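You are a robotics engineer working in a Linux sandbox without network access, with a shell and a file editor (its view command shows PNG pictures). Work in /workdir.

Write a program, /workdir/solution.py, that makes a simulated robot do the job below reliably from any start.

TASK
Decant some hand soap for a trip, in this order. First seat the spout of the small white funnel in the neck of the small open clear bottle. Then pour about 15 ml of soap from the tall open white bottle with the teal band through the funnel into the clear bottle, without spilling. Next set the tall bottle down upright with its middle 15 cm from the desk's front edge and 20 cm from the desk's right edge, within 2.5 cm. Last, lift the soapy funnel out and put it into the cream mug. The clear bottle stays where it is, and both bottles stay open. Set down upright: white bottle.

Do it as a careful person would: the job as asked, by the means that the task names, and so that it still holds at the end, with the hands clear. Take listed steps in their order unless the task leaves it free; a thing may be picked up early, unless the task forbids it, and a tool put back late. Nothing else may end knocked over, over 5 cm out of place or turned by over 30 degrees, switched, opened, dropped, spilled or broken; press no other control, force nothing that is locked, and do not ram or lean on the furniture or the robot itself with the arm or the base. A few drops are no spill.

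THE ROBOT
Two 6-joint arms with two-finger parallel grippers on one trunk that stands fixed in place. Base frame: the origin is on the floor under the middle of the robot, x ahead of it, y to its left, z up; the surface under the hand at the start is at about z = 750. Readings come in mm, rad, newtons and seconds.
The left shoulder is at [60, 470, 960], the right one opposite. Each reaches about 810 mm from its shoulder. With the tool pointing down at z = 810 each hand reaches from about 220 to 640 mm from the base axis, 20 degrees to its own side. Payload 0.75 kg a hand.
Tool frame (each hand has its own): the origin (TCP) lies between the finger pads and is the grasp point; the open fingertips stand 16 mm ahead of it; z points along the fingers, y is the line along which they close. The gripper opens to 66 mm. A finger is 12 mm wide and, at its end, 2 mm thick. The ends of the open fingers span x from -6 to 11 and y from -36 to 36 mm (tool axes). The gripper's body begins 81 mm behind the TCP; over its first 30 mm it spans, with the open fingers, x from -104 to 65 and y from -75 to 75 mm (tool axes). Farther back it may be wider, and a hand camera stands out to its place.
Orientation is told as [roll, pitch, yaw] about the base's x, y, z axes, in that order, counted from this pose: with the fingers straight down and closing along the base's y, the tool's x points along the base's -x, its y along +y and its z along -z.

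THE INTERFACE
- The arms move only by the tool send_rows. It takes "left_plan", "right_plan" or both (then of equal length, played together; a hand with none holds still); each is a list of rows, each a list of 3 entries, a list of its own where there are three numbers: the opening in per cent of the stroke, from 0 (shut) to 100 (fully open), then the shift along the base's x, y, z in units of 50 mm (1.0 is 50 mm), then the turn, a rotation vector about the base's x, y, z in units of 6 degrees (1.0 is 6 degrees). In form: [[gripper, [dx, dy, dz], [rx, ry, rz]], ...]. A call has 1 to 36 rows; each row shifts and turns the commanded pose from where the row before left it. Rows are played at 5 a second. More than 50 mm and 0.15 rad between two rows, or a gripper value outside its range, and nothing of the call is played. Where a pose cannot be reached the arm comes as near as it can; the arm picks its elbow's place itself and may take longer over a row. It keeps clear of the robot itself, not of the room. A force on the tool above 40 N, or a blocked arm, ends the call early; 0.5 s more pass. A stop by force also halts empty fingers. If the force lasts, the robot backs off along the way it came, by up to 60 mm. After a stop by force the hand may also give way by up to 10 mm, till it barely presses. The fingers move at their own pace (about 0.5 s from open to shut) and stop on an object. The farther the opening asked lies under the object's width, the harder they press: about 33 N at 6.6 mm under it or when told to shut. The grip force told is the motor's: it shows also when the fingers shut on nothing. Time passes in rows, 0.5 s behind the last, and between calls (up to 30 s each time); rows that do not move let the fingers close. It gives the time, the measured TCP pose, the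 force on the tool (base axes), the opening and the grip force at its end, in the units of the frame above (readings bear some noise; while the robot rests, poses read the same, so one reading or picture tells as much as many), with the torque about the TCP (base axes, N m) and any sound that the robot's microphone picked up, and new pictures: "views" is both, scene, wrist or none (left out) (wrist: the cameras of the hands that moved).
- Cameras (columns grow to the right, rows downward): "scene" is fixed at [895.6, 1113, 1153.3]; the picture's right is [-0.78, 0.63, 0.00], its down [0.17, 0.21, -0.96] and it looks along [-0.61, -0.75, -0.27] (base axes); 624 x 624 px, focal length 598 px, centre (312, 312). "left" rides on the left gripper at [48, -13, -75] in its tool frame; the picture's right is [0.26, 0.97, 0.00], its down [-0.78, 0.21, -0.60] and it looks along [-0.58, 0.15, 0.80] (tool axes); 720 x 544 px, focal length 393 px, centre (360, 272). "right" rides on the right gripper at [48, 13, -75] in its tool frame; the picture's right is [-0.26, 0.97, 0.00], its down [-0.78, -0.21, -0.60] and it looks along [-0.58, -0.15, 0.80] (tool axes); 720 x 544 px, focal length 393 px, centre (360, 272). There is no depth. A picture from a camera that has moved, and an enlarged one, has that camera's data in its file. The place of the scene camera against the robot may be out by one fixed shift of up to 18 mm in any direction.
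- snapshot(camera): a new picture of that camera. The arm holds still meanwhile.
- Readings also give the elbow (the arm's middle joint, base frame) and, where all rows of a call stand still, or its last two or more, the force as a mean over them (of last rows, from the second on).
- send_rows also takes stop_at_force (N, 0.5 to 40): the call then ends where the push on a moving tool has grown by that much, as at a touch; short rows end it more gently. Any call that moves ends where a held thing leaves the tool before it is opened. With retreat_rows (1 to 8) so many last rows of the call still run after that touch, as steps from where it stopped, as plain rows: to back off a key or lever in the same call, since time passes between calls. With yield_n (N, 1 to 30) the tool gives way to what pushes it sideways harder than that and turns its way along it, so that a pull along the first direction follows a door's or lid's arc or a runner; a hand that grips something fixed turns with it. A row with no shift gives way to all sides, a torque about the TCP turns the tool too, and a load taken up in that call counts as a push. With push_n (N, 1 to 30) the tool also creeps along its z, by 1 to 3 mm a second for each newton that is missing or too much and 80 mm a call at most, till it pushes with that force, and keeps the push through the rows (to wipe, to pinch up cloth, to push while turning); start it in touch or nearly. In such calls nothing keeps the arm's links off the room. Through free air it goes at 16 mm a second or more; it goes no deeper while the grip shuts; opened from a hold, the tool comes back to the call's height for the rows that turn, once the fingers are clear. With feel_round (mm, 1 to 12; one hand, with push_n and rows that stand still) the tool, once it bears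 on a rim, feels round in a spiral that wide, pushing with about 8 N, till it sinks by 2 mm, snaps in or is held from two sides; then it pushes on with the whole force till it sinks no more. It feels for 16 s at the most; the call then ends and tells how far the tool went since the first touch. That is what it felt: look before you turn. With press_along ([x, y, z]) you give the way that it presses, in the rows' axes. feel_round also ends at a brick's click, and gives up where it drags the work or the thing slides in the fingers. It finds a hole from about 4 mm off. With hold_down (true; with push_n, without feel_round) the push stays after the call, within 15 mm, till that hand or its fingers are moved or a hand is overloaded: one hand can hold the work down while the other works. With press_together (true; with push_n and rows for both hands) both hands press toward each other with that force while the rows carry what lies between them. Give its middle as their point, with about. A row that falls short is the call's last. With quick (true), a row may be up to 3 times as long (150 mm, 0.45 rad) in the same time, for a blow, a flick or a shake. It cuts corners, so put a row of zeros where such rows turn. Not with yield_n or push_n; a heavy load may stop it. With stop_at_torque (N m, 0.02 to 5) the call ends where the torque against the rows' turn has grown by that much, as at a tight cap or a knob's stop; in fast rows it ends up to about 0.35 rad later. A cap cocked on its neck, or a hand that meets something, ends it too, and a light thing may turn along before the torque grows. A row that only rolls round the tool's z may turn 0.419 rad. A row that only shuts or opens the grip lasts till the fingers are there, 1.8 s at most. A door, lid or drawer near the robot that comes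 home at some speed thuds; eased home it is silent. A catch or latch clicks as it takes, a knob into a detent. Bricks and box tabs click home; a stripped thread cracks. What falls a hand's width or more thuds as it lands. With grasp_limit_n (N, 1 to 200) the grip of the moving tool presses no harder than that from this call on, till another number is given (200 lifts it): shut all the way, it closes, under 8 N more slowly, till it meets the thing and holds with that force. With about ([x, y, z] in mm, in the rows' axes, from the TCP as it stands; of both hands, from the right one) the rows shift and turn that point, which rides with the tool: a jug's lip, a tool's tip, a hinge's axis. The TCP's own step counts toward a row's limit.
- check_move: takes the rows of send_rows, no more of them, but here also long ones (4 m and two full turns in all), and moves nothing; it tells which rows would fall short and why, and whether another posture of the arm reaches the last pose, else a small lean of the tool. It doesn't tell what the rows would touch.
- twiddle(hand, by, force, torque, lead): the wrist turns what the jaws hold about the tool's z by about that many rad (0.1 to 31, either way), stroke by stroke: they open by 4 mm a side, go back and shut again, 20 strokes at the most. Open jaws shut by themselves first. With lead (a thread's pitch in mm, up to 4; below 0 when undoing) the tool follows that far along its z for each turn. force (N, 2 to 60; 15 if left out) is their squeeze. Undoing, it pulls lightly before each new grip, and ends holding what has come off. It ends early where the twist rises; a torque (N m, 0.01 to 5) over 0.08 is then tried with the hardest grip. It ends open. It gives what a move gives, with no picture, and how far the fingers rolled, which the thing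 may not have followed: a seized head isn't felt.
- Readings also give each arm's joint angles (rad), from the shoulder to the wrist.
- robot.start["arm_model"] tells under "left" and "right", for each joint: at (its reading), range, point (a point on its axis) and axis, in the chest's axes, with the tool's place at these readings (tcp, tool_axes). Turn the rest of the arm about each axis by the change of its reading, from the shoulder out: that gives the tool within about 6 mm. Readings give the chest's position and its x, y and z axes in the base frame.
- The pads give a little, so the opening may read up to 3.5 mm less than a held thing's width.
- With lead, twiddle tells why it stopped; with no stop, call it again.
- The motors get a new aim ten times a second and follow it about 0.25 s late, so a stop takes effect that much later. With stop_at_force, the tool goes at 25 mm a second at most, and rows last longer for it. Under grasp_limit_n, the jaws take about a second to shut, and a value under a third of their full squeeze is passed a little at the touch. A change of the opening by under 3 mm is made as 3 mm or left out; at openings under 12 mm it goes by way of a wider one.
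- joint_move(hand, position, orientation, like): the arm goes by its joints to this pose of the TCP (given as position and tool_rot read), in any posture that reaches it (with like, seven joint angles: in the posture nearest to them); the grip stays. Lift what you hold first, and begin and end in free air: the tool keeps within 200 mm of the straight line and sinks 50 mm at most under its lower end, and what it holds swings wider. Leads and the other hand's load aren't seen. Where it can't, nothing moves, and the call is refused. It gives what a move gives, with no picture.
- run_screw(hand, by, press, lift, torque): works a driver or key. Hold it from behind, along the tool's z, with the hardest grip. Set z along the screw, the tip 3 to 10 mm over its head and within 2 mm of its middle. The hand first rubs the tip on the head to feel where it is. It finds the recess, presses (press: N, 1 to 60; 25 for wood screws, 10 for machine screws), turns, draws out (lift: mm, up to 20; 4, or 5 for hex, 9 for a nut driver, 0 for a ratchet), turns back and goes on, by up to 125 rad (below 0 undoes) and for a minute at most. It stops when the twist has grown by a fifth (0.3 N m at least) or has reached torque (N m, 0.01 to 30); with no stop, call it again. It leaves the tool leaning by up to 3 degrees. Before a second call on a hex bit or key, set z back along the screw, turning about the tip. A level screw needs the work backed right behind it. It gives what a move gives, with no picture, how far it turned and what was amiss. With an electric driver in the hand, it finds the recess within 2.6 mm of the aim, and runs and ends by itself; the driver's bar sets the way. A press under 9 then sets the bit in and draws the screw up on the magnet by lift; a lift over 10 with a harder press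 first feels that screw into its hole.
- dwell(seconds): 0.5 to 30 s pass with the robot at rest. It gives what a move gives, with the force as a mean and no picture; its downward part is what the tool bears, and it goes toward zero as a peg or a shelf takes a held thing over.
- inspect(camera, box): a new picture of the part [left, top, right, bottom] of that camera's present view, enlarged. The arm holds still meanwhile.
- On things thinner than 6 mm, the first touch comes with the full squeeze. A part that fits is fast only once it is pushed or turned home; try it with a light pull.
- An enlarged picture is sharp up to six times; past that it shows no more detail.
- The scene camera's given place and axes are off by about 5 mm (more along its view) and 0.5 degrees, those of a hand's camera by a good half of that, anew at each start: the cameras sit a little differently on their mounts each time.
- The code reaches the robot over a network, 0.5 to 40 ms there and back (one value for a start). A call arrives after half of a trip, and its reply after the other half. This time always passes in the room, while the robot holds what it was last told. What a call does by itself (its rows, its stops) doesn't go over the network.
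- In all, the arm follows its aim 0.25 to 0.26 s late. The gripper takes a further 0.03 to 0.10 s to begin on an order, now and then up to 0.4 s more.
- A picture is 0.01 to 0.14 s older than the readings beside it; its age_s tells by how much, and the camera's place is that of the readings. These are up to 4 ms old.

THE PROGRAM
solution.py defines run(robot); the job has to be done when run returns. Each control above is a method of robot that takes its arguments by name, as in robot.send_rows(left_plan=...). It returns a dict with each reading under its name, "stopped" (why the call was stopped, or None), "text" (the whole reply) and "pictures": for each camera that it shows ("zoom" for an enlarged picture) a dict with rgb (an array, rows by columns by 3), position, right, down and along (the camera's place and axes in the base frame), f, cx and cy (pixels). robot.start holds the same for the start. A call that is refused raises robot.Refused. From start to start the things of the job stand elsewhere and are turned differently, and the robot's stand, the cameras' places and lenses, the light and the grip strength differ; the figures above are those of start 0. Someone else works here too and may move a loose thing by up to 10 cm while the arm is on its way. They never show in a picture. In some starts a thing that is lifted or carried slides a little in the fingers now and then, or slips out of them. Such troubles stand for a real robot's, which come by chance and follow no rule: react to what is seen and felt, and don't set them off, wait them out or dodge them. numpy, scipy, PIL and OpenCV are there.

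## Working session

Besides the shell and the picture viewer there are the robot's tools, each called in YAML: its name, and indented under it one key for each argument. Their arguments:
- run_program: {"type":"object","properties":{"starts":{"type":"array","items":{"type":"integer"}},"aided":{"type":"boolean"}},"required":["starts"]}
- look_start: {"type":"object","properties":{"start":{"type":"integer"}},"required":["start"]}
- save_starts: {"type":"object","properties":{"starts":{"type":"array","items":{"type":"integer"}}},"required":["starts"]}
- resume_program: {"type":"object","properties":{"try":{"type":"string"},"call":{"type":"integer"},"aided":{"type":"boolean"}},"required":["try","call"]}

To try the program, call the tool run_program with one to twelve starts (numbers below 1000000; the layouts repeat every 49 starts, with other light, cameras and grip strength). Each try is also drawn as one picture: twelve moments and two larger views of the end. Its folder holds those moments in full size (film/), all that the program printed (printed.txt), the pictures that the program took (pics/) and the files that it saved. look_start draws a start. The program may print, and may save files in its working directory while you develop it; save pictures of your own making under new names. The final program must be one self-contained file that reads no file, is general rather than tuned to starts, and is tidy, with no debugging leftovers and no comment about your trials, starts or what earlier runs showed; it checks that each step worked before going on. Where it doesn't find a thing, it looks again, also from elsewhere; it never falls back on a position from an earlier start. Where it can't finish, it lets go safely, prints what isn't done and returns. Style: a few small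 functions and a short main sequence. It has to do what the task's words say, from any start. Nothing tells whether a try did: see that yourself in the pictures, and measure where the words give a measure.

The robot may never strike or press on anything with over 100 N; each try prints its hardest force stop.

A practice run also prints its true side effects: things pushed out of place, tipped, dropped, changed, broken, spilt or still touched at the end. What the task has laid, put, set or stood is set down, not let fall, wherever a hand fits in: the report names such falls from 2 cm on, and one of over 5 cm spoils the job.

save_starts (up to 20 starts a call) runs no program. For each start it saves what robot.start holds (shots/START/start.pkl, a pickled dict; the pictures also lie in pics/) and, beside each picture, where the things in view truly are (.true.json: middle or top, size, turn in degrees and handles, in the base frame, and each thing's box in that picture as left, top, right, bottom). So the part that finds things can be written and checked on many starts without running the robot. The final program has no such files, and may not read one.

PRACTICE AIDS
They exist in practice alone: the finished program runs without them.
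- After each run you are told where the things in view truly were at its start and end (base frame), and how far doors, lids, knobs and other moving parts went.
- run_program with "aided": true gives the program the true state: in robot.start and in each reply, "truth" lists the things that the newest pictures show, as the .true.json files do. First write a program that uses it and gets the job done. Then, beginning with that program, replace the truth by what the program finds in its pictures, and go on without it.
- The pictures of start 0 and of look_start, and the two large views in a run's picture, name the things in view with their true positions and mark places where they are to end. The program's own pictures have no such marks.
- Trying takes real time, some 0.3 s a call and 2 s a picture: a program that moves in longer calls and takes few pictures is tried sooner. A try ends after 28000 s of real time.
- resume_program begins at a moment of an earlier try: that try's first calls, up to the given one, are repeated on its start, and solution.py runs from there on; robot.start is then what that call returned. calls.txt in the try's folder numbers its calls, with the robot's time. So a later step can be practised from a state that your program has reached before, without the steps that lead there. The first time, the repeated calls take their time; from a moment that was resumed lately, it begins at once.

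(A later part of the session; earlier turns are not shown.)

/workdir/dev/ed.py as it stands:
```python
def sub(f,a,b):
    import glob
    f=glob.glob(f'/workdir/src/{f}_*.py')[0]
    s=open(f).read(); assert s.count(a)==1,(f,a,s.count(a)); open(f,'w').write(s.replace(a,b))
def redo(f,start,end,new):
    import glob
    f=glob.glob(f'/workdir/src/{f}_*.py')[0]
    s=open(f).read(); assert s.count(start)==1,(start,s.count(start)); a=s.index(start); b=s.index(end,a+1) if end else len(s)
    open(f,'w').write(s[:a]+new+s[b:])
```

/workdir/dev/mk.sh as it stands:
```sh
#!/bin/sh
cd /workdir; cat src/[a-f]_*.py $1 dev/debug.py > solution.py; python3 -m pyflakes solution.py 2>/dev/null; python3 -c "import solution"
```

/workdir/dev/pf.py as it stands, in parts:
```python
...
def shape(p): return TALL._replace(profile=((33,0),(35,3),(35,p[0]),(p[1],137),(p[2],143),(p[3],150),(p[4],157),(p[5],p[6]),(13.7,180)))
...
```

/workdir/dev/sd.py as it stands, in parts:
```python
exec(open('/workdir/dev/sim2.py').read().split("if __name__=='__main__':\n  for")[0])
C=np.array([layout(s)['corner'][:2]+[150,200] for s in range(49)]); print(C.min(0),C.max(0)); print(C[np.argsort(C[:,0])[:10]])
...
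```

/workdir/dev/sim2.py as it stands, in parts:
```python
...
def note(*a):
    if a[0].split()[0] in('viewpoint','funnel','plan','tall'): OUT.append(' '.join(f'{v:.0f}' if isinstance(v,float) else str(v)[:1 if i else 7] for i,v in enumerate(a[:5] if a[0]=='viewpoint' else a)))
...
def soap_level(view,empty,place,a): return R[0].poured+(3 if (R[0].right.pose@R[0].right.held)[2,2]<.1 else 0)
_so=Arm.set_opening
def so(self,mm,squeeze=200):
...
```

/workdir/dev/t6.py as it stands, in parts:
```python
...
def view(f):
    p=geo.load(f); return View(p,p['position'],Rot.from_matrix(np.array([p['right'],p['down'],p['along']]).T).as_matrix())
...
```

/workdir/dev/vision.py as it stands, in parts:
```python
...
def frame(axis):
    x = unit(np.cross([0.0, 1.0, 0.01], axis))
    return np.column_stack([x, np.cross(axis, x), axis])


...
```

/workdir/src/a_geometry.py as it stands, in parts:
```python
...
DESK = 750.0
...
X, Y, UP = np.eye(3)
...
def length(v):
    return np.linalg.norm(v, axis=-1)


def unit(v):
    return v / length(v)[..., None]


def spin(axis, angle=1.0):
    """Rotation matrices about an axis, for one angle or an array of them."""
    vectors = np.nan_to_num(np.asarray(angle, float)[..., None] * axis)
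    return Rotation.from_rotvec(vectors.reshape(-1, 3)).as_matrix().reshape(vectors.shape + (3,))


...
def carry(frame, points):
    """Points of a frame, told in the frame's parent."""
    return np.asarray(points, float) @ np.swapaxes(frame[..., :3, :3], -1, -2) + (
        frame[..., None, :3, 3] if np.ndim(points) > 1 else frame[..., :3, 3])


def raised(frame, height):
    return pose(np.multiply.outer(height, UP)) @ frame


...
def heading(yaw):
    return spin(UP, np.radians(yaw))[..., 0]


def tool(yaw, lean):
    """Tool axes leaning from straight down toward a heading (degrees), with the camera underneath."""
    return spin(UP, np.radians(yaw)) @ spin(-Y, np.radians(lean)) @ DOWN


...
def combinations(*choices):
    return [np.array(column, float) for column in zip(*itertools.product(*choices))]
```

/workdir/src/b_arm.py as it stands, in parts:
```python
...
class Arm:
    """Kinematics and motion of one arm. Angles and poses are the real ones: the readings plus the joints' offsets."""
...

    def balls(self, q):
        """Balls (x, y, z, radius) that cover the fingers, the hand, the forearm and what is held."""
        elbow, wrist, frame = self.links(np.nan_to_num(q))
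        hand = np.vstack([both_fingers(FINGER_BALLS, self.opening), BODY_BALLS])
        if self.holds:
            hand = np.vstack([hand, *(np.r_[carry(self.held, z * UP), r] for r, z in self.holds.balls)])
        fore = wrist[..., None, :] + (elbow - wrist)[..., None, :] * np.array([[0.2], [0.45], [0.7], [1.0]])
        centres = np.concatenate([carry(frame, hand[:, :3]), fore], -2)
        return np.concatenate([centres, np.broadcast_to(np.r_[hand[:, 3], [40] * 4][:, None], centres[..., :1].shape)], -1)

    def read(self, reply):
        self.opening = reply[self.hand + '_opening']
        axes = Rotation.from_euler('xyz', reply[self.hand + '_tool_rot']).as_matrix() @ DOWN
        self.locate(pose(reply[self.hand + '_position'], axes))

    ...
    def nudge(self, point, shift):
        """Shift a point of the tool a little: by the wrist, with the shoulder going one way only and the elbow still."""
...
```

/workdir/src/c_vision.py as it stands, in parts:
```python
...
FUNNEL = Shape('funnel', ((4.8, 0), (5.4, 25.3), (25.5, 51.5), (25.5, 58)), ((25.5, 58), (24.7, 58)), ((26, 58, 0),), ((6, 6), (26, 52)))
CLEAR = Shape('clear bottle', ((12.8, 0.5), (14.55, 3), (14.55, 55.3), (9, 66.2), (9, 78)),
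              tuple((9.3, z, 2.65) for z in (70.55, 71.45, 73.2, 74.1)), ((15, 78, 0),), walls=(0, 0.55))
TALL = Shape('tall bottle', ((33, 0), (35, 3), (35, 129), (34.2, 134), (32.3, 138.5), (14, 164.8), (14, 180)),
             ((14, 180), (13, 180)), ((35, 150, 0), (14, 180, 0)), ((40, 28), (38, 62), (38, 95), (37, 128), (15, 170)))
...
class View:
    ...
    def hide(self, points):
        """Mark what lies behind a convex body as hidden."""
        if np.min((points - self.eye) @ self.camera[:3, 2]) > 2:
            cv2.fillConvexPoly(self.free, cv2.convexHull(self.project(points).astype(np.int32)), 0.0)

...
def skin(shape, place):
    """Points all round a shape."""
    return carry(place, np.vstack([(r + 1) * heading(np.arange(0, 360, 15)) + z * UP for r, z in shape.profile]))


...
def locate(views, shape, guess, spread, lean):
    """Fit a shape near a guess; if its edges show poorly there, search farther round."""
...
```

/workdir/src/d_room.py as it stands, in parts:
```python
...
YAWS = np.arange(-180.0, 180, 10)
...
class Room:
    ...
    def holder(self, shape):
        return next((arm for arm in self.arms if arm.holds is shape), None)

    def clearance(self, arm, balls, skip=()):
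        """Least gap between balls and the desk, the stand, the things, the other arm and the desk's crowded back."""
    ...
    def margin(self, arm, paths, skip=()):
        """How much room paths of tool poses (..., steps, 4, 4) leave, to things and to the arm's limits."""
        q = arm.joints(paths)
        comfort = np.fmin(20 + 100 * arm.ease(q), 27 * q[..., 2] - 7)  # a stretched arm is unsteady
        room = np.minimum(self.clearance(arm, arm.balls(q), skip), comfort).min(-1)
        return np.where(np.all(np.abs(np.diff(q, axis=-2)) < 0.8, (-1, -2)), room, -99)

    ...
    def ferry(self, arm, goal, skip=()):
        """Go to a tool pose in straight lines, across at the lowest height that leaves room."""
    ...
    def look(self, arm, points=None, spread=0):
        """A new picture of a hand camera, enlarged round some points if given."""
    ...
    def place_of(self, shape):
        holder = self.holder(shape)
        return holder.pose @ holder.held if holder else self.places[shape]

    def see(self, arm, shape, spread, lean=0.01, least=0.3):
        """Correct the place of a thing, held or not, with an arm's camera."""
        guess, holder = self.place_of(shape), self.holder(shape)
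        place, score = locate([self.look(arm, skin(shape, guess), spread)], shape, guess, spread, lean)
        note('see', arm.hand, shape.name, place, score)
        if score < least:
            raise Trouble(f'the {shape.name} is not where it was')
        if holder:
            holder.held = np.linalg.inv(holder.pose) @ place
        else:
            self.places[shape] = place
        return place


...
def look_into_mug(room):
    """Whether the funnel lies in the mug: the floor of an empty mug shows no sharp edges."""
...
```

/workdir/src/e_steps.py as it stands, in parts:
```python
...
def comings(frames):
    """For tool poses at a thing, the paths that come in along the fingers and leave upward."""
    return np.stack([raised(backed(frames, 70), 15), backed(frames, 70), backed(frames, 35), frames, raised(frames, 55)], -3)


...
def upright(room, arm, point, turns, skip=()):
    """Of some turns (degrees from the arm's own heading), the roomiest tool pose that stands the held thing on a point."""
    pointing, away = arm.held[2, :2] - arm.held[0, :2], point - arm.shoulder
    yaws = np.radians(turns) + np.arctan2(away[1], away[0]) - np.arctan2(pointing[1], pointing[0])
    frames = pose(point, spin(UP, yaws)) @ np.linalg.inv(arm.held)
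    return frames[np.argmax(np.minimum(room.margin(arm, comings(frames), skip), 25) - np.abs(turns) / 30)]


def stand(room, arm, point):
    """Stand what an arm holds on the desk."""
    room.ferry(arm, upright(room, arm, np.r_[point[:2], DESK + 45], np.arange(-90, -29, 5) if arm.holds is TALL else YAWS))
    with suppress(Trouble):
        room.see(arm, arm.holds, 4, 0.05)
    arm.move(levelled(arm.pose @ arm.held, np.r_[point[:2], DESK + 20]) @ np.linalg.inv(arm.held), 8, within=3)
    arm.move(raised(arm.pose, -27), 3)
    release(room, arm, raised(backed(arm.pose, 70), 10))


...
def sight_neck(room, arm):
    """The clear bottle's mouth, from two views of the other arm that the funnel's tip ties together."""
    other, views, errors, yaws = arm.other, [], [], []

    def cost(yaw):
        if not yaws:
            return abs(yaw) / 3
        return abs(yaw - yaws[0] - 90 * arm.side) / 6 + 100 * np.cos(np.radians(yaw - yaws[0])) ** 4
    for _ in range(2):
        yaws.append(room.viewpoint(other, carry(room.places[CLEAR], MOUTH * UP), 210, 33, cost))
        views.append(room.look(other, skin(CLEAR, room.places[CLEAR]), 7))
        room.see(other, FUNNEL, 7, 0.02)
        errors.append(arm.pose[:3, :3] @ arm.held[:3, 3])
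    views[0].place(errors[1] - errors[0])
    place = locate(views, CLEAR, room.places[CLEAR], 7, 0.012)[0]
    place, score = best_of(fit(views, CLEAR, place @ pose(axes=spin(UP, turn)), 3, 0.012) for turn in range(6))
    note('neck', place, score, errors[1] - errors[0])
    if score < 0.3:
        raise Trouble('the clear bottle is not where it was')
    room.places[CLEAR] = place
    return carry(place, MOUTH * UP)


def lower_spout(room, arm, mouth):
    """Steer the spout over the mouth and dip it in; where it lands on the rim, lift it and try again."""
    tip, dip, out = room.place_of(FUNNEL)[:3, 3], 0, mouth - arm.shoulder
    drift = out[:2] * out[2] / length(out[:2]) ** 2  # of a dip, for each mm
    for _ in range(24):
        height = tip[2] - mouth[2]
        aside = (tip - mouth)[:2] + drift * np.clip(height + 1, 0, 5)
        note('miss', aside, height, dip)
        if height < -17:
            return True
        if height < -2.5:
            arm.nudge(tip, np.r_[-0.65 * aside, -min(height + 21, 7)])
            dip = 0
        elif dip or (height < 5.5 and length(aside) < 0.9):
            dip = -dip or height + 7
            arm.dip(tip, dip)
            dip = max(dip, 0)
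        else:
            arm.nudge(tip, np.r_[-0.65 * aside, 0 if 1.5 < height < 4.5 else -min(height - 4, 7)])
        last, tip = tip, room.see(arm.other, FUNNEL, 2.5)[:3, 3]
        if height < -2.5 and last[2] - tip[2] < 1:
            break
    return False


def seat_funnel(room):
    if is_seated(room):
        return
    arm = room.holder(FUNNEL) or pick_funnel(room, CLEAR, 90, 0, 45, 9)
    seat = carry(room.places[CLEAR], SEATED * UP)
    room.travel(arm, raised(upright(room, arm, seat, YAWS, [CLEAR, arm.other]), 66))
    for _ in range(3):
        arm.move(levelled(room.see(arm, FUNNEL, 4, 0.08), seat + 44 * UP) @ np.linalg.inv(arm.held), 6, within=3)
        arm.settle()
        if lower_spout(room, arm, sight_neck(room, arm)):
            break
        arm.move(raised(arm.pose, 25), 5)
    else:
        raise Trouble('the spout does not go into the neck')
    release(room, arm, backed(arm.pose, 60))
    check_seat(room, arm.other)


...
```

```bash
cd /workdir; cat dev/ed.py; PYTHONPATH=$PYTHONPATH:dev python3 - <<'E'
from ed import *
sub('b','''    def balls(self, q):''','''    def balls(self, q, loaded=True):''')
sub('b','''        if self.holds:
            hand = np.vstack([hand, *(''','''        if self.holds and loaded:
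            hand = np.vstack([hand, *(''')
sub('d','''room = np.minimum(self.clearance(arm, arm.balls(q), skip), comfort).min(-1)''','''room = np.minimum(self.clearance(arm, arm.balls(q, arm.holds not in skip), skip), comfort).min(-1)''')
sub('e','''room.margin(arm, comings(frames), skip), 25) - np.abs(turns) / 30)]''','''room.margin(arm, comings(frames), [arm.holds, *skip]), 25) - np.abs(turns) / 30)]''')
sub('e','''    room.ferry(arm, upright(room, arm, np.r_[point[:2], DESK + 45], np.arange(-90, -29, 5) if arm.holds is TALL else YAWS))
''','''    turns = np.arange(-90, -29, 5) if arm.holds is TALL else YAWS
    room.ferry(arm, raised(upright(room, arm, np.r_[point[:2], DESK], turns), 45))
''')
sub('d','''        place, score = locate([self.look(arm, skin(shape, guess), spread)], shape, guess, spread, lean)
''','''        view, top = self.look(arm, skin(shape, guess), spread), carry(guess, UP * shape.profile[-1][1])
        for *centre, radius in holder.balls(holder.q, False) if holder is arm.other else ():
            if length(centre - view.eye) < length(top - view.eye) - 15:
                view.hide(centre + radius * heading(np.arange(0, 360, 30)) @ view.camera[:3, :3].T)
        place, score = locate([view], shape, guess, spread, lean)
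''')
sub('e','''        if not yaws:
            return abs(yaw) / 3
''','''        if not yaws:
            return abs(yaw) / 3 + 40 * np.maximum(heading(yaw) @ unit(pointing(arm.pose)), 0) ** 8
''')
sub('e','''    pointing, away = arm.held[2, :2] - arm.held[0, :2], point - arm.shoulder
    yaws = np.radians(turns) + np.arctan2(away[1], away[0]) - np.arctan2(pointing[1], pointing[0])
''','''    yaws = np.radians(turns + bearing(point - arm.shoulder) - yaw_of(np.linalg.inv(arm.held)))
''')
sub('e','''40 * np.maximum(heading(yaw) @ unit(pointing(arm.pose)), 0) ** 8''','''40 * np.exp(-((yaw - yaw_of(arm.pose)) / 30) ** 2)''')
sub('a','''def tool(yaw, lean):''','''def bearing(v):
    return np.degrees(np.arctan2(v[..., 1], v[..., 0]))


def yaw_of(frame):
    """The heading of a tool pose: where it leans to, or, pointing down, the side away from its camera."""
    return bearing(frame[:3, 2] - frame[:3, 0])


def tool(yaw, lean):''')
redo('e','def lower_spout','def seat_funnel','''def lower_spout(room, arm, mouth):
    """Steer the spout over the mouth and dip it in; where it lands on the rim, lift it and try the next likeliest spot."""
    tip, dip, out = room.place_of(FUNNEL)[:3, 3], 0, mouth - arm.shoulder
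    drift = out[:2] * out[2] / length(out[:2]) ** 2  # of a dip, for each mm
    spots = mouth[:2] + np.transpose(combinations(*[np.arange(-4, 4.1, 0.25)] * 2))
    odds = np.exp(-length(spots - mouth[:2]) ** 2 / 6)
    for step in itertools.count():
        height = tip[2] - mouth[2]
        if dip and height > -2.5:
            odds *= 1 - 0.8 * np.exp(-length(spots - tip[:2]) ** 2 / 2)
        aside = tip[:2] - spots[np.argmax(odds)] + drift * np.clip(height + 1, 0, 5)
        note('miss', aside, height, dip, spots[np.argmax(odds)] - mouth[:2])
        if height < -17 or (step > 30 and height > -2.5):
            return height < -17
        if height < -2.5:
            arm.nudge(tip, np.r_[-0.65 * aside, -min(height + 21, 7)])
            dip = 0
        elif dip or (height < 5.5 and length(aside) < 0.9):
            dip = -dip or height + 7
            arm.dip(tip, dip)
            dip = max(dip, 0)
        else:
            arm.nudge(tip, np.r_[-0.65 * aside, 0 if 1.5 < height < 4.5 else -min(height - 4, 7)])
        last, tip = tip, room.see(arm.other, FUNNEL, 2.5)[:3, 3]
        if height < -2.5 and last[2] - tip[2] < 1:
            return False


''')
E
grep -n "arctan2" src/[c-e]*.py; sed -n '/def lower_spout/,/^def check_seat/p' src/e_steps.py | tail -22
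```

```text
def sub(f,a,b):
    import glob
    f=glob.glob(f'/workdir/src/{f}_*.py')[0]
    s=open(f).read(); assert s.count(a)==1,(f,a,s.count(a)); open(f,'w').write(s.replace(a,b))
def redo(f,start,end,new):
    import glob
    f=glob.glob(f'/workdir/src/{f}_*.py')[0]
    s=open(f).read(); assert s.count(start)==1,(start,s.count(start)); a=s.index(start); b=s.index(end,a+1) if end else len(s)
    open(f,'w').write(s[:a]+new+s[b:])
src/c_vision.py:79:            out = heading(np.degrees(np.arctan2(eye[1], eye[0]) + side * np.arccos(cosine)))
src/c_vision.py:167:    facing = places @ pose(axes=spin(UP, np.arctan2(eyes[:, 1], eyes[:, 0])))
src/e_steps.py:200:    facing = pose(axes=spin(UP, -np.arctan2(lip[1], lip[0]))) @ pose(-lip)
src/e_steps.py:209:    arc = 11 * heading(np.degrees(np.arctan2(away[1], away[0])) + np.r_[-60:-14:5, 15:61:5])
            return False


def seat_funnel(room):
    if is_seated(room):
        return
    arm = room.holder(FUNNEL) or pick_funnel(room, CLEAR, 90, 0, 45, 9)
    seat = carry(room.places[CLEAR], SEATED * UP)
    room.travel(arm, raised(upright(room, arm, seat, YAWS, [CLEAR, arm.other]), 66))
    for _ in range(3):
        arm.move(levelled(room.see(arm, FUNNEL, 4, 0.08), seat + 44 * UP) @ np.linalg.inv(arm.held), 6, within=3)
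        arm.settle()
        if lower_spout(room, arm, sight_neck(room, arm)):
            break
        arm.move(raised(arm.pose, 25), 5)
    else:
        raise Trouble('the spout does not go into the neck')
    release(room, arm, backed(arm.pose, 60))
    check_seat(room, arm.other)


def check_seat(room, arm):
```

```bash
cd /workdir; PYTHONPATH=$PYTHONPATH:dev python3 - <<'E'
from ed import *
sub('c','heading(np.degrees(np.arctan2(eye[1], eye[0]) + side * np.arccos(cosine)))','heading(bearing(eye) + side * np.degrees(np.arccos(cosine)))')
sub('c','spin(UP, np.arctan2(eyes[:, 1], eyes[:, 0]))','spin(UP, np.radians(bearing(eyes)))')
sub('e','spin(UP, -np.arctan2(lip[1], lip[0]))','spin(-UP, np.radians(bearing(lip)))')
sub('e','heading(np.degrees(np.arctan2(away[1], away[0])) + np.r_','heading(bearing(away) + np.r_')
s=open('dev/sim2.py').read()
s=s.replace("_so=Arm.set_opening","_lim=look_into_mug\ndef look_into_mug(room): _lim(room); return True\n_so=Arm.set_opening",1)
open('dev/sim2.py','w').write(s)
E
cd dev; (python3 sim2.py $(seq 0 24) > s2a.txt 2>&1 & python3 sim2.py $(seq 25 48) > s2b.txt 2>&1; wait); cat s2a.txt s2b.txt | cut -c1-200
```

```text
<string>:193: UserWarning: Gimbal lock detected. Setting third angle to zero since it is not possible to uniquely determine all angles.
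0 funnel  l 20 60 22|v r 10 28 252|v r 100 33 252|tall gr 10 25|plan po 90 24|v l -80 28 276|funnel  l 60 70 24|plan mu -30 50 20 20|v r 100 40 250|v l -90 82 200
1 funnel  l 30 45 21|v r 0 28 252|v r 90 33 252|tall gr 10 25|plan po 90 25|v l -90 28 230|funnel  l 40 40 25|plan mu -50 20 20 20|v r 80 35 250|v l -90 82 200
2 funnel  l 30 45 25|v r 20 33 302|v r 100 33 210|tall gr 10 25|plan po 90 22|v l -100 33 230|funnel  l 10 30 25|plan mu -50 10 20 20|v r 90 35 360|v l -90 82 200
3 funnel  l 10 45 19|v r 0 28 252|v r 90 33 252|tall gr 10 25|plan po 90 24|v l -90 28 230|funnel  l 30 45 25|plan mu -50 25 20 20|v r 90 40 250|v l -90 82 200
4 funnel  l -90 50 18|v r 0 33 302|v r 100 33 210|tall gr 10 25|plan po 90 25|v l -80 28 276|funnel  r 10 25 25|plan mu 50 25 0 19|v l -110 35 250|v l -90 82 200
5 funnel  l -90 45 25|v r 20 33 302|v r 110 33 210|tall gr 10 25|plan po 90 24|v l -100 33 230|funnel  l -110 30 25|plan mu -50 10 20 20|v r 100 35 300|v l -90 82 200
6 funnel  l -100 50 24|v r 0 33 302|v r 90 33 252|tall gr 10 25|plan po 90 23|v l -90 28 230|funnel  l -80 50 25|plan mu -30 30 20 20|v r 100 35 250|v l -90 82 200
7 funnel  l -110 45 25|v r 0 28 252|v r 90 33 252|tall gr 10 25|plan po 90 20|v l -90 28 230|funnel  l -110 40 25|plan mu -50 20 20 20|v r 90 35 250|v l -90 82 200
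8 funnel  l -20 60 23|v r 20 28 302|v r 100 33 210|tall gr 10 25|plan po 90 25|v l -80 28 276|funnel  l -20 70 24|plan mu -20 50 20 20|v r 90 40 250|v l -90 82 200
9 funnel  l -30 45 25|v r 10 33 302|v r 90 28 302|tall gr 10 25|plan po 90 16|v l -80 28 276|funnel  l -40 50 25|plan mu -50 30 20 20|v r 80 35 300|v l -90 82 200
10 funnel  l 30 50 25|v r 20 28 252|v r 90 33 210|tall gr 10 25|plan po 90 18|v l -80 28 276|funnel  l 50 50 25|plan mu -30 30 20 20|v r 100 35 250|v l -90 82 200
11 funnel  l -80 45 25|v r 20 33 302|v r 100 28 210|tall gr 10 25|plan po 90 16|v l -90 28 230|funnel  l -100 35 25|plan mu -40 15 20 20|v r 110 35 250|v l -90 82 200
12 funnel  l -70 60 14|v r 0 28 302|v r 90 33 252|tall gr 10 25|plan po 90 25|v l -80 28 276|funnel  l -70 70 18|plan mu -80 50 20 20|v r 80 40 250|v l -90 82 200
13 funnel  l -120 45 25|v r 10 28 252|v r 90 33 252|tall gr 10 25|plan po 90 21|v l -90 28 230|funnel  l -110 40 25|plan mu -50 20 20 20|v r 100 35 250|v l -90 82 200
14 funnel  l -150 45 25|v r 20 33 302|v r 100 33 210|tall gr 10 25|plan po 90 24|v l -100 33 230|funnel  l -170 30 25|plan mu -50 10 20 20|v r 90 35 250|v l -90 82 200
15 funnel  r 100 40 25|v l -70 28 252|v l -10 28 363|tall gr 10 25|plan po 90 25|v l -90 33 276|funnel  l 50 45 25|plan mu -50 25 20 20|v r 100 35 250|v l -90 82 200
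16 funnel  l -70 55 21|v r 0 33 302|v r 90 33 252|tall gr 10 25|plan po 90 25|v l -80 28 276|funnel  r 30 30 25|plan mu 40 25 5 20|v l -150 35 250|v l -90 82 200
17 funnel  l -20 55 18|v r 10 28 302|v r 100 33 210|tall gr 10 25|plan po 90 25|v l -80 28 276|funnel  l -40 60 20|plan mu -60 40 20 20|v r 70 35 300|v l -90 82 200
18 funnel  r 20 45 25|v l -50 28 252|v l -100 28 302|tall gr 10 25|plan po 90 25|v l -80 28 276|funnel  r 40 35 22|plan mu 60 45 10 18|v l -70 40 250|v l -90 82 200
19 funnel  l -90 50 23|v r 0 33 302|v r 100 33 210|tall gr 10 25|plan po 90 25|v l -90 28 230|funnel  r 10 25 25|plan mu 60 25 0 18|v l -140 35 250|v l -90 82 200
20 funnel  l -150 30 25|v r 0 28 252|v r 100 33 252|tall gr 10 25|plan po 90 24|v l -100 33 230|funnel  l -150 35 25|plan mu -50 15 20 20|v r 100 35 250|v l -90 82 200
21 funnel  r 50 35 15|v l -60 28 302|v l -20 28 363|tall gr 10 25|plan po 90 25|v l -70 33 331|funnel  r 100 30 16|plan mu 70 50 20 15|v l -60 40 250|v l -90 82 200
22 funnel  r 70 55 25|v l -70 28 302|v l -10 20 363|tall gr 10 25|plan po 90 25|v l -80 28 276|funnel  r 130 25 25|plan mu 60 30 5 20|v l -170 40 250|v l -90 82 200
23 funnel  l -110 65 13|v r 0 28 302|v r 80 33 252|tall gr 10 25|plan po 90 25|v l -70 33 331|funnel  r -20 40 25|plan mu 40 40 0 20|v l -160 40 250|v l -90 82 200
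24 funnel  l -30 50 24|v r 0 33 302|v r 100 33 210|tall gr 10 25|plan po 90 25|v l -80 28 276|funnel  l -20 50 24|plan mu -50 30 20 20|v r 80 35 360|v l -90 82 200
<string>:193: UserWarning: Gimbal lock detected. Setting third angle to zero since it is not possible to uniquely determine all angles.
25 funnel  l -10 55 24|v r 20 33 252|v r 90 33 210|tall gr 10 25|plan po 90 17|v l -80 28 276|funnel  l 30 60 24|plan mu -20 40 20 20|v r 110 35 250|v l -90 82 200
26 funnel  l -80 45 25|v r 10 28 252|v r 100 33 252|tall gr 10 25|plan po 90 20|v l -90 28 230|funnel  l -70 35 25|plan mu -50 15 20 20|v r 90 35 360|v l -90 82 200
27 funnel  l -90 60 24|v r 10 28 302|v r 100 33 252|tall gr 10 25|plan po 90 25|v l -90 28 230|funnel  r -20 30 23|plan mu 60 45 15 19|v l 170 40 250|v l -90 82 200
28 funnel  l -20 55 24|v r 10 28 252|v r 90 33 252|tall gr 10 25|plan po 90 23|v l -80 33 276|funnel  l 20 65 25|plan mu -40 50 15 20|v r 80 35 432|v l -90 82 200
29 funnel  l -150 45 23|v r 10 28 252|v r 100 33 252|tall gr 10 25|plan po 90 25|v l -90 28 230|funnel  l -140 50 24|plan mu -60 30 20 20|v r 80 35 250|v l -90 82 200
30 funnel  l -80 50 24|v r 0 33 302|v r 90 33 252|tall gr 10 25|plan po 90 25|v l -90 28 230|funnel  r 20 25 25|plan mu 50 30 5 20|v l -180 40 250|v l -90 82 200
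31 funnel  l -20 45 24|v r 0 33 302|v r 100 33 210|tall gr 10 25|plan po 90 25|v l -90 28 230|funnel  l -10 50 25|plan mu -30 30 20 20|v r 100 35 250|v l -90 82 200
32 funnel  l 0 65 15|v r 0 28 302|v r 80 33 252|tall gr 10 25|plan po 90 25|v l -70 33 331|funnel  l 0 70 18|plan mu -60 50 20 20|v r 80 35 250|v l -90 82 200
33 funnel  l -120 45 25|v r 20 28 252|v r 110 33 210|tall gr 10 25|plan po 90 24|v l -90 28 230|funnel  l -120 40 25|plan mu -50 20 20 20|v r 90 35 300|v l -90 82 200
34 funnel  l 90 25 19|v r 0 28 252|v r 100 33 252|tall gr 10 25|plan po 90 24|v l -90 28 230|funnel  l 90 35 25|plan mu -50 15 20 20|v r 90 35 250|v l -90 82 200
35 funnel  l -80 50 18|v r 0 33 302|v r 90 33 210|tall gr 10 25|plan po 90 24|v l -80 28 276|funnel  l -50 60 25|plan mu 0 40 20 20|v r 110 27 432|v l -90 82 200
36 funnel  l -100 45 25|v r 0 33 302|v r 90 39 210|tall gr 10 25|plan po 90 24|v l -90 28 230|funnel  l -100 45 25|plan mu -50 25 20 20|v r 90 35 360|v l -90 82 200
37 funnel  l -10 45 25|v r 10 28 252|v r 90 33 252|tall gr 10 25|plan po 90 12|v l -90 28 230|funnel  l 0 40 25|plan mu -40 20 20 20|v r 90 35 360|v l -90 82 200
38 funnel  l -30 45 22|v r 0 33 302|v r 90 33 252|tall gr 10 25|plan po 90 25|v l -90 28 230|funnel  r 60 25 25|plan mu 60 40 15 20|v l -70 40 250|v l -90 82 200
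39 funnel  l -80 45 25|v r 20 33 302|v r 90 33 252|tall gr 10 25|plan po 90 12|v l -90 28 230|funnel  l -100 30 25|plan mu -40 10 20 20|v r 90 27 432|v l -90 82 200
40 funnel  r 100 40 25|v l -20 28 252|v l -100 33 210|tall gr 10 25|plan po 90 20|v l -100 33 230|funnel  l 20 25 25|plan mu -50 5 20 20|v r 110 40 300|v l -90 82 200
41 funnel  l 10 55 25|v r 20 33 252|v r 90 33 210|tall gr 10 25|plan po 90 17|v l -80 28 276|funnel  l 30 50 24|plan mu -40 30 20 20|v r 80 27 300|v l -90 82 200
42 funnel  l 40 45 24|v r 0 33 302|v r 100 33 302|tall gr 10 25|plan po 90 25|v l -90 28 230|funnel  l 50 50 25|plan mu -50 30 20 20|v r 90 35 250|v l -90 82 200
43 funnel  l -100 55 17|v r 0 33 302|v r 100 33 210|tall gr 10 25|plan po 90 25|v l -80 28 276|funnel  l -70 70 21|plan mu -50 50 20 20|v r 70 35 250|v l -90 82 200
44 funnel  l -20 55 17|v r 0 33 302|v r 90 33 252|tall gr 10 25|plan po 90 25|v l -80 28 276|funnel  l 10 70 21|plan mu -10 50 20 20|v r 90 27 250|v l -90 82 200
45 funnel  l -60 45 25|v r 0 33 302|v r 90 33 252|tall gr 10 25|plan po 90 24|v l -90 28 230|funnel  l -60 45 25|plan mu -50 25 20 20|v r 120 35 250|v l -90 82 200
46 funnel  l -80 45 25|v r 10 28 252|v r 100 33 252|tall gr 10 25|plan po 90 12|v l -90 28 230|funnel  l -70 40 25|plan mu -50 20 20 20|v r 100 35 250|v l -90 82 200
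47 funnel  l 0 40 25|v r 20 28 252|v r 100 28 210|tall gr 10 25|plan po 90 13|v l -90 28 230|funnel  l 0 35 25|plan mu -40 15 20 20|v r 90 35 432|v l -90 82 200
48 funnel  l 30 45 24|v r 0 33 302|v r 100 33 210|tall gr 10 25|plan po 90 25|v l -90 28 230|funnel  l 40 50 25|plan mu -40 30 20 20|v r 90 35 250|v l -90 82 200
```

```bash
cd /workdir; PYTHONPATH=$PYTHONPATH:dev python3 - <<'E'
from ed import *
sub('e','abs(yaw) / 3 + 40 * np.exp(','(yaw / 10) ** 2 + 25 * np.exp(')
sub('e','''    for _ in range(2):
        yaws.append(''','''    note('plan holder', yaw_of(arm.pose), room.places[CLEAR][0, 3], room.places[CLEAR][1, 3])
    for _ in range(2):
        yaws.append(''')
E
cd dev; (python3 sim2.py 15 18 21 22 40 8 12 23 > s2a.txt 2>&1 & python3 sim2.py 0 1 2 4 5 10 28 47 > s2b.txt 2>&1; wait); cat s2a.txt s2b.txt | cut -c1-100
```

```text
<string>:193: UserWarning: Gimbal lock detected. Setting third angle to zero since it is not possibl
15 funnel  r 100 40 25|plan ho -4 437 -80|v l -40 28 302|v l -100 28 210|tall gr 10 25|plan po 90 25
18 funnel  r 20 45 25|plan ho 19 547 -72|v l -20 28 302|v l -80 28 210|tall gr 10 25|plan po 90 25|v
21 funnel  r 50 35 15|plan ho -17 578 -137|v l -50 28 302|v l -90 28 363|tall gr 10 25|plan po 90 25
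22 funnel  r 70 55 25|plan ho -19 497 -90|v l -60 28 302|v l -100 28 252|tall gr 10 25|plan po 90 25
40 funnel  r 100 40 25|plan ho 32 451 23|v l -20 28 252|v l -100 33 210|tall gr 10 25|plan po 90 20|
8 funnel  l -20 60 23|plan ho -33 492 -100|v r 20 28 302|v r 100 33 210|tall gr 10 25|plan po 90 25|
12 funnel  l -70 60 14|plan ho -62 522 -127|v r 10 28 252|v r 100 33 252|tall gr 10 25|plan po 90 25
23 funnel  l -110 65 13|plan ho -58 574 -93|v r 0 28 302|v r 80 33 252|tall gr 10 25|plan po 90 25|v
<string>:193: UserWarning: Gimbal lock detected. Setting third angle to zero since it is not possibl
0 funnel  l 20 60 22|plan ho -67 543 -57|v r 10 28 252|v r 100 33 252|tall gr 10 25|plan po 90 24|v 
1 funnel  l 30 45 21|plan ho -63 437 -39|v r 0 28 252|v r 90 33 252|tall gr 10 25|plan po 90 25|v l 
2 funnel  l 30 45 25|plan ho -30 446 17|v r 20 33 302|v r 100 33 210|tall gr 10 25|plan po 90 22|v l
4 funnel  l -90 50 18|plan ho -61 501 -80|v r 0 33 302|v r 100 33 210|tall gr 10 25|plan po 90 25|v 
5 funnel  l -90 45 25|plan ho -30 445 4|v r 20 33 302|v r 110 33 210|tall gr 10 25|plan po 90 24|v l
10 funnel  l 30 50 25|plan ho -55 540 -6|v r 20 28 252|v r 90 33 210|tall gr 10 25|plan po 90 18|v l
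28 funnel  l -20 55 24|plan ho -66 541 -33|v r 10 28 252|v r 90 33 252|tall gr 10 25|plan po 90 23|v
47 funnel  l 0 40 25|plan ho -43 505 52|v r 20 28 252|v r 100 28 210|tall gr 10 25|plan po 90 13|v l
```

```bash
cd /workdir; PYTHONPATH=$PYTHONPATH:dev python3 - <<'E'
from ed import *
sub('e',"""    note('plan holder', yaw_of(arm.pose), room.places[CLEAR][0, 3], room.places[CLEAR][1, 3])
""","")
E
sh dev/mk.sh
```

```text
(no output)
```

run_program:
  starts: [64,71,54,61,72,96]
  aided: true

```text
start 64: the program ran to its end; ended at 464 s after 328 calls; force stops 0; side effects: none; picture: runs/046_start64/film.png
truly, at the start (base frame, mm): small funnel middle [284.0, 8.0, 779.0], turned -128.0 degrees; travel spray bottle middle [437.0, -80.0, 789.0], turned 44.0 degrees; soap refill bottle middle [371.0, -204.0, 840.0], turned -107.0 degrees; desk front top [270.0, 180.0, 750.0], turned -90.0 degrees; mug middle [332.0, 143.0, 797.0], turned -167.0 degrees; clear sprayer hood middle [570.0, -99.0, 836.0], turned -90.0 degrees; sprayer button middle [570.0, -99.0, 837.0], slid to -0.0 (shut 0.0, open 4.0); sprayer top middle [570.0, -99.0, 790.0], turned -90.0 degrees; crumpled tissue middle [572.0, 219.0, 757.0], its own corners [[505.0, 232.0, 760.0], [558.0, 155.0, 758.0], [638.0, 199.0, 756.0], [603.0, 286.0, 755.0]], 74% lying open; refill cap middle [450.0, -330.0, 759.0], turned -90.0 degrees; hand soap pump middle [676.0, -286.0, 937.0], slid to -0.0 (shut 0.0, open 13.0)
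truly, at the end (base frame, mm): small funnel middle [345.0, 152.0, 776.0], turned 116.0 degrees; travel spray bottle middle [437.0, -81.0, 789.0], turned 46.0 degrees; soap refill bottle middle [286.0, -251.0, 840.0], turned -103.0 degrees; desk front top [270.0, 180.0, 750.0], turned -90.0 degrees; mug middle [332.0, 143.0, 797.0], turned -167.0 degrees; refill cap middle [450.0, -330.0, 759.0], turned -90.0 degrees
truly, parts that move: sprayer button slides from 0 (shut) to 4 (open) mm: -0 at the start, -0 to -0 on the way, -0 at the end; hand soap pump slides from 0 (shut) to 13 (open) mm: -0 at the start, -0 to -0 on the way, -0 at the end
done, 15 ml poured

start 71: the program ran to its end; ended at 755 s after 470 calls; force stops 0; side effects: none; picture: runs/046_start71/film.png
truly, at the start (base frame, mm): small funnel middle [338.0, -36.0, 779.0], turned 68.0 degrees; travel spray bottle middle [497.0, -90.0, 789.0], turned 20.0 degrees; soap refill bottle middle [431.0, -206.0, 840.0], turned 122.0 degrees; desk front top [320.0, 180.0, 750.0], turned -90.0 degrees; mug middle [274.0, 118.0, 797.0], turned -50.0 degrees; refill cap middle [500.0, -330.0, 759.0], turned -90.0 degrees; clear sprayer hood middle [620.0, -99.0, 836.0], turned -90.0 degrees; sprayer button middle [620.0, -99.0, 837.0], slid to -0.0 (shut 0.0, open 4.0); sprayer top middle [620.0, -100.0, 790.0], turned -90.0 degrees
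truly, at the end (base frame, mm): small funnel middle [262.0, 134.0, 786.0], turned 1.0 degrees; travel spray bottle middle [497.0, -90.0, 789.0], turned 19.0 degrees; soap refill bottle middle [340.0, -246.0, 840.0], turned 108.0 degrees; desk front top [320.0, 180.0, 750.0], turned -90.0 degrees; mug middle [272.0, 119.0, 797.0], turned -51.0 degrees; refill cap middle [500.0, -330.0, 759.0], turned -90.0 degrees
truly, parts that move: sprayer button slides from 0 (shut) to 4 (open) mm: -0 at the start, -0 to -0 on the way, -0 at the end; hand soap pump slides from 0 (shut) to 13 (open) mm: -0 at the start, -0 to -0 on the way, -0 at the end; right desk drawer slides from 0 (shut) to 350 (open) mm: 0 at the start, 0 to 0 on the way, 0 at the end
pour: the tall bottle has slid in the fingers
pour: stopped in row 7 (right hand): the held thing left the tool; the commanded pose is now the measured one
pour: the tall bottle has slid in the fingers
done, 16 ml poured

start 54: the program ran to its end; ended at 409 s after 263 calls; force stops 0; side effects: none; picture: runs/046_start54/film.png
truly, at the start (base frame, mm): small funnel middle [352.0, 81.0, 779.0], turned 100.0 degrees; travel spray bottle middle [445.0, 4.0, 789.0], turned 113.0 degrees; soap refill bottle middle [372.0, -147.0, 840.0], turned 144.0 degrees; desk front top [270.0, 230.0, 750.0], turned -90.0 degrees; mug middle [261.0, 267.0, 797.0], turned -93.0 degrees; refill cap middle [450.0, -280.0, 759.0], turned -90.0 degrees; clear sprayer hood middle [570.0, -49.0, 836.0], turned -90.0 degrees; sprayer button middle [570.0, -49.0, 837.0], slid to -0.0 (shut 0.0, open 4.0); sprayer top middle [570.0, -49.0, 790.0], turned -90.0 degrees; hand soap pump middle [676.0, -236.0, 937.0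], slid to -0.0 (shut 0.0, open 13.0); crumpled tissue middle [572.0, 269.0, 757.0], its own corners [[505.0, 282.0, 760.0], [558.0, 205.0, 758.0], [638.0, 249.0, 756.0], [603.0, 336.0, 755.0]], 74% lying open; hand soap bottle collar middle [684.0, -243.0, 836.0], turned -132.0 degrees; pointed cap middle [677.0, -115.0, 841.0], turned -90.0 degrees; round cap middle [683.0, -149.0, 829.0], turned -82.0 degrees; hand soap bottle middle [684.0, -243.0, 828.0], turned -132.0 degrees
truly, at the end (base frame, mm): small funnel middle [259.0, 290.0, 775.0], turned 90.0 degrees; travel spray bottle middle [445.0, 4.0, 789.0], turned 113.0 degrees; soap refill bottle middle [286.0, -200.0, 840.0], turned 146.0 degrees; mug middle [261.0, 267.0, 797.0], turned -93.0 degrees; refill cap middle [450.0, -280.0, 759.0], turned -90.0 degrees
truly, parts that move: sprayer button slides from 0 (shut) to 4 (open) mm: -0 at the start, -0 to -0 on the way, -0 at the end; hand soap pump slides from 0 (shut) to 13 (open) mm: -0 at the start, -0 to -0 on the way, -0 at the end
done, 14 ml poured

start 61: the program ran to its end; ended at 724 s after 541 calls; force stops 0; side effects: none; picture: runs/046_start61/film.png
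truly, at the start (base frame, mm): small funnel middle [441.0, 48.0, 779.0], turned -56.0 degrees; travel spray bottle middle [522.0, -127.0, 789.0], turned 31.0 degrees; soap refill bottle middle [433.0, -214.0, 840.0], turned -59.0 degrees; desk front top [320.0, 180.0, 750.0], turned -90.0 degrees; mug middle [262.0, 233.0, 797.0], turned -52.0 degrees; clear sprayer hood middle [620.0, -99.0, 836.0], turned -90.0 degrees; sprayer button middle [620.0, -99.0, 837.0], slid to -0.0 (shut 0.0, open 4.0); sprayer top middle [620.0, -99.0, 790.0], turned -90.0 degrees; crumpled tissue middle [622.0, 219.0, 757.0], its own corners [[555.0, 232.0, 760.0], [608.0, 155.0, 758.0], [688.0, 199.0, 756.0], [653.0, 286.0, 755.0]], 74% lying open; refill cap middle [500.0, -330.0, 759.0], turned -90.0 degrees
truly, at the end (base frame, mm): small funnel middle [249.0, 253.0, 775.0], turned -18.0 degrees; travel spray bottle middle [522.0, -127.0, 789.0], turned 34.0 degrees; soap refill bottle middle [344.0, -253.0, 840.0], turned -68.0 degrees; desk front top [320.0, 180.0, 750.0], turned -90.0 degrees; mug middle [261.0, 233.0, 797.0], turned -52.0 degrees; refill cap middle [500.0, -330.0, 759.0], turned -90.0 degrees
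truly, parts that move: sprayer button slides from 0 (shut) to 4 (open) mm: -0 at the start, -0 to -0 on the way, -0 at the end; hand soap pump slides from 0 (shut) to 13 (open) mm: -0 at the start, -0 to -0 on the way, -0 at the end; right desk drawer slides from 0 (shut) to 350 (open) mm: 0 at the start, 0 to 0 on the way, 0 at the end; left desk drawer slides from 0 (shut) to 350 (open) mm: 0 at the start, 0 to 0 on the way, 0 at the end
seat_funnel: the spout does not go into the neck
done, 14 ml poured

start 72: the program ran to its end; ended at 662 s after 499 calls; force stops 0; side effects: none; picture: runs/046_start72/film.png
truly, at the start (base frame, mm): small funnel middle [424.0, 41.0, 779.0], turned 159.0 degrees; travel spray bottle middle [574.0, -93.0, 789.0], turned -60.0 degrees; soap refill bottle middle [485.0, -144.0, 840.0], turned -80.0 degrees; desk front top [370.0, 230.0, 750.0], turned -90.0 degrees; mug middle [294.0, 125.0, 797.0], turned -138.0 degrees; refill cap middle [550.0, -280.0, 759.0], turned -90.0 degrees; clear sprayer hood middle [670.0, -49.0, 836.0], turned -90.0 degrees; sprayer button middle [670.0, -49.0, 837.0], slid to -0.0 (shut 0.0, open 4.0); sprayer top middle [670.0, -49.0, 790.0], turned -90.0 degrees
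truly, at the end (base frame, mm): small funnel middle [306.0, 137.0, 786.0], turned -162.0 degrees; travel spray bottle middle [573.0, -94.0, 789.0], turned -62.0 degrees; soap refill bottle middle [385.0, -204.0, 840.0], turned -83.0 degrees; desk front top [370.0, 230.0, 750.0], turned -90.0 degrees; mug middle [294.0, 125.0, 797.0], turned -138.0 degrees
truly, parts that move: sprayer button slides from 0 (shut) to 4 (open) mm: -0 at the start, -0 to -0 on the way, -0 at the end; right desk drawer slides from 0 (shut) to 350 (open) mm: 0 at the start, 0 to 0 on the way, 0 at the end; hand soap pump slides from 0 (shut) to 13 (open) mm: -0 at the start, -0 to -0 on the way, -0 at the end
seat_funnel: the spout does not go into the neck
done, 15 ml poured

start 96: the program ran to its end; ended at 407 s after 263 calls; force stops 0; side effects: none; picture: runs/046_start96/film.png
truly, at the start (base frame, mm): small funnel middle [376.0, 163.0, 779.0], turned 62.0 degrees; travel spray bottle middle [505.0, 52.0, 789.0], turned -130.0 degrees; soap refill bottle middle [421.0, -100.0, 840.0], turned 95.0 degrees; desk front top [320.0, 280.0, 750.0], turned -90.0 degrees; mug middle [380.0, 324.0, 797.0], turned -179.0 degrees; refill cap middle [500.0, -230.0, 759.0], turned -90.0 degrees; clear sprayer hood middle [620.0, 1.0, 836.0], turned -90.0 degrees; sprayer button middle [620.0, 1.0, 837.0], slid to -0.0 (shut 0.0, open 4.0); sprayer top middle [620.0, 1.0, 790.0], turned -90.0 degrees; hand soap pump middle [726.0, -186.0, 937.0], slid to -0.0 (shut 0.0, open 13.0); hand soap bottle collar middle [734.0, -193.0, 836.0], turned -132.0 degrees; pointed cap middle [727.0, -65.0, 841.0], turned -90.0 degrees; round cap middle [733.0, -99.0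, 829.0], turned -82.0 degrees
truly, at the end (base frame, mm): small funnel middle [393.0, 329.0, 775.0], turned 36.0 degrees; travel spray bottle middle [505.0, 52.0, 789.0], turned -129.0 degrees; soap refill bottle middle [340.0, -156.0, 840.0], turned 99.0 degrees; desk front top [320.0, 280.0, 750.0], turned -90.0 degrees; mug middle [379.0, 324.0, 797.0], turned -179.0 degrees; refill cap middle [500.0, -230.0, 759.0], turned -90.0 degrees
truly, parts that move: sprayer button slides from 0 (shut) to 4 (open) mm: -0 at the start, -0 to -0 on the way, -0 at the end; hand soap pump slides from 0 (shut) to 13 (open) mm: -0 at the start, -0 to -0 on the way, -0 at the end; left desk drawer slides from 0 (shut) to 350 (open) mm: 0 at the start, 0 to 0 on the way, 0 at the end; right desk drawer slides from 0 (shut) to 350 (open) mm: 0 at the start, 0 to 0 on the way, 0 at the end
done, 15 ml poured
```

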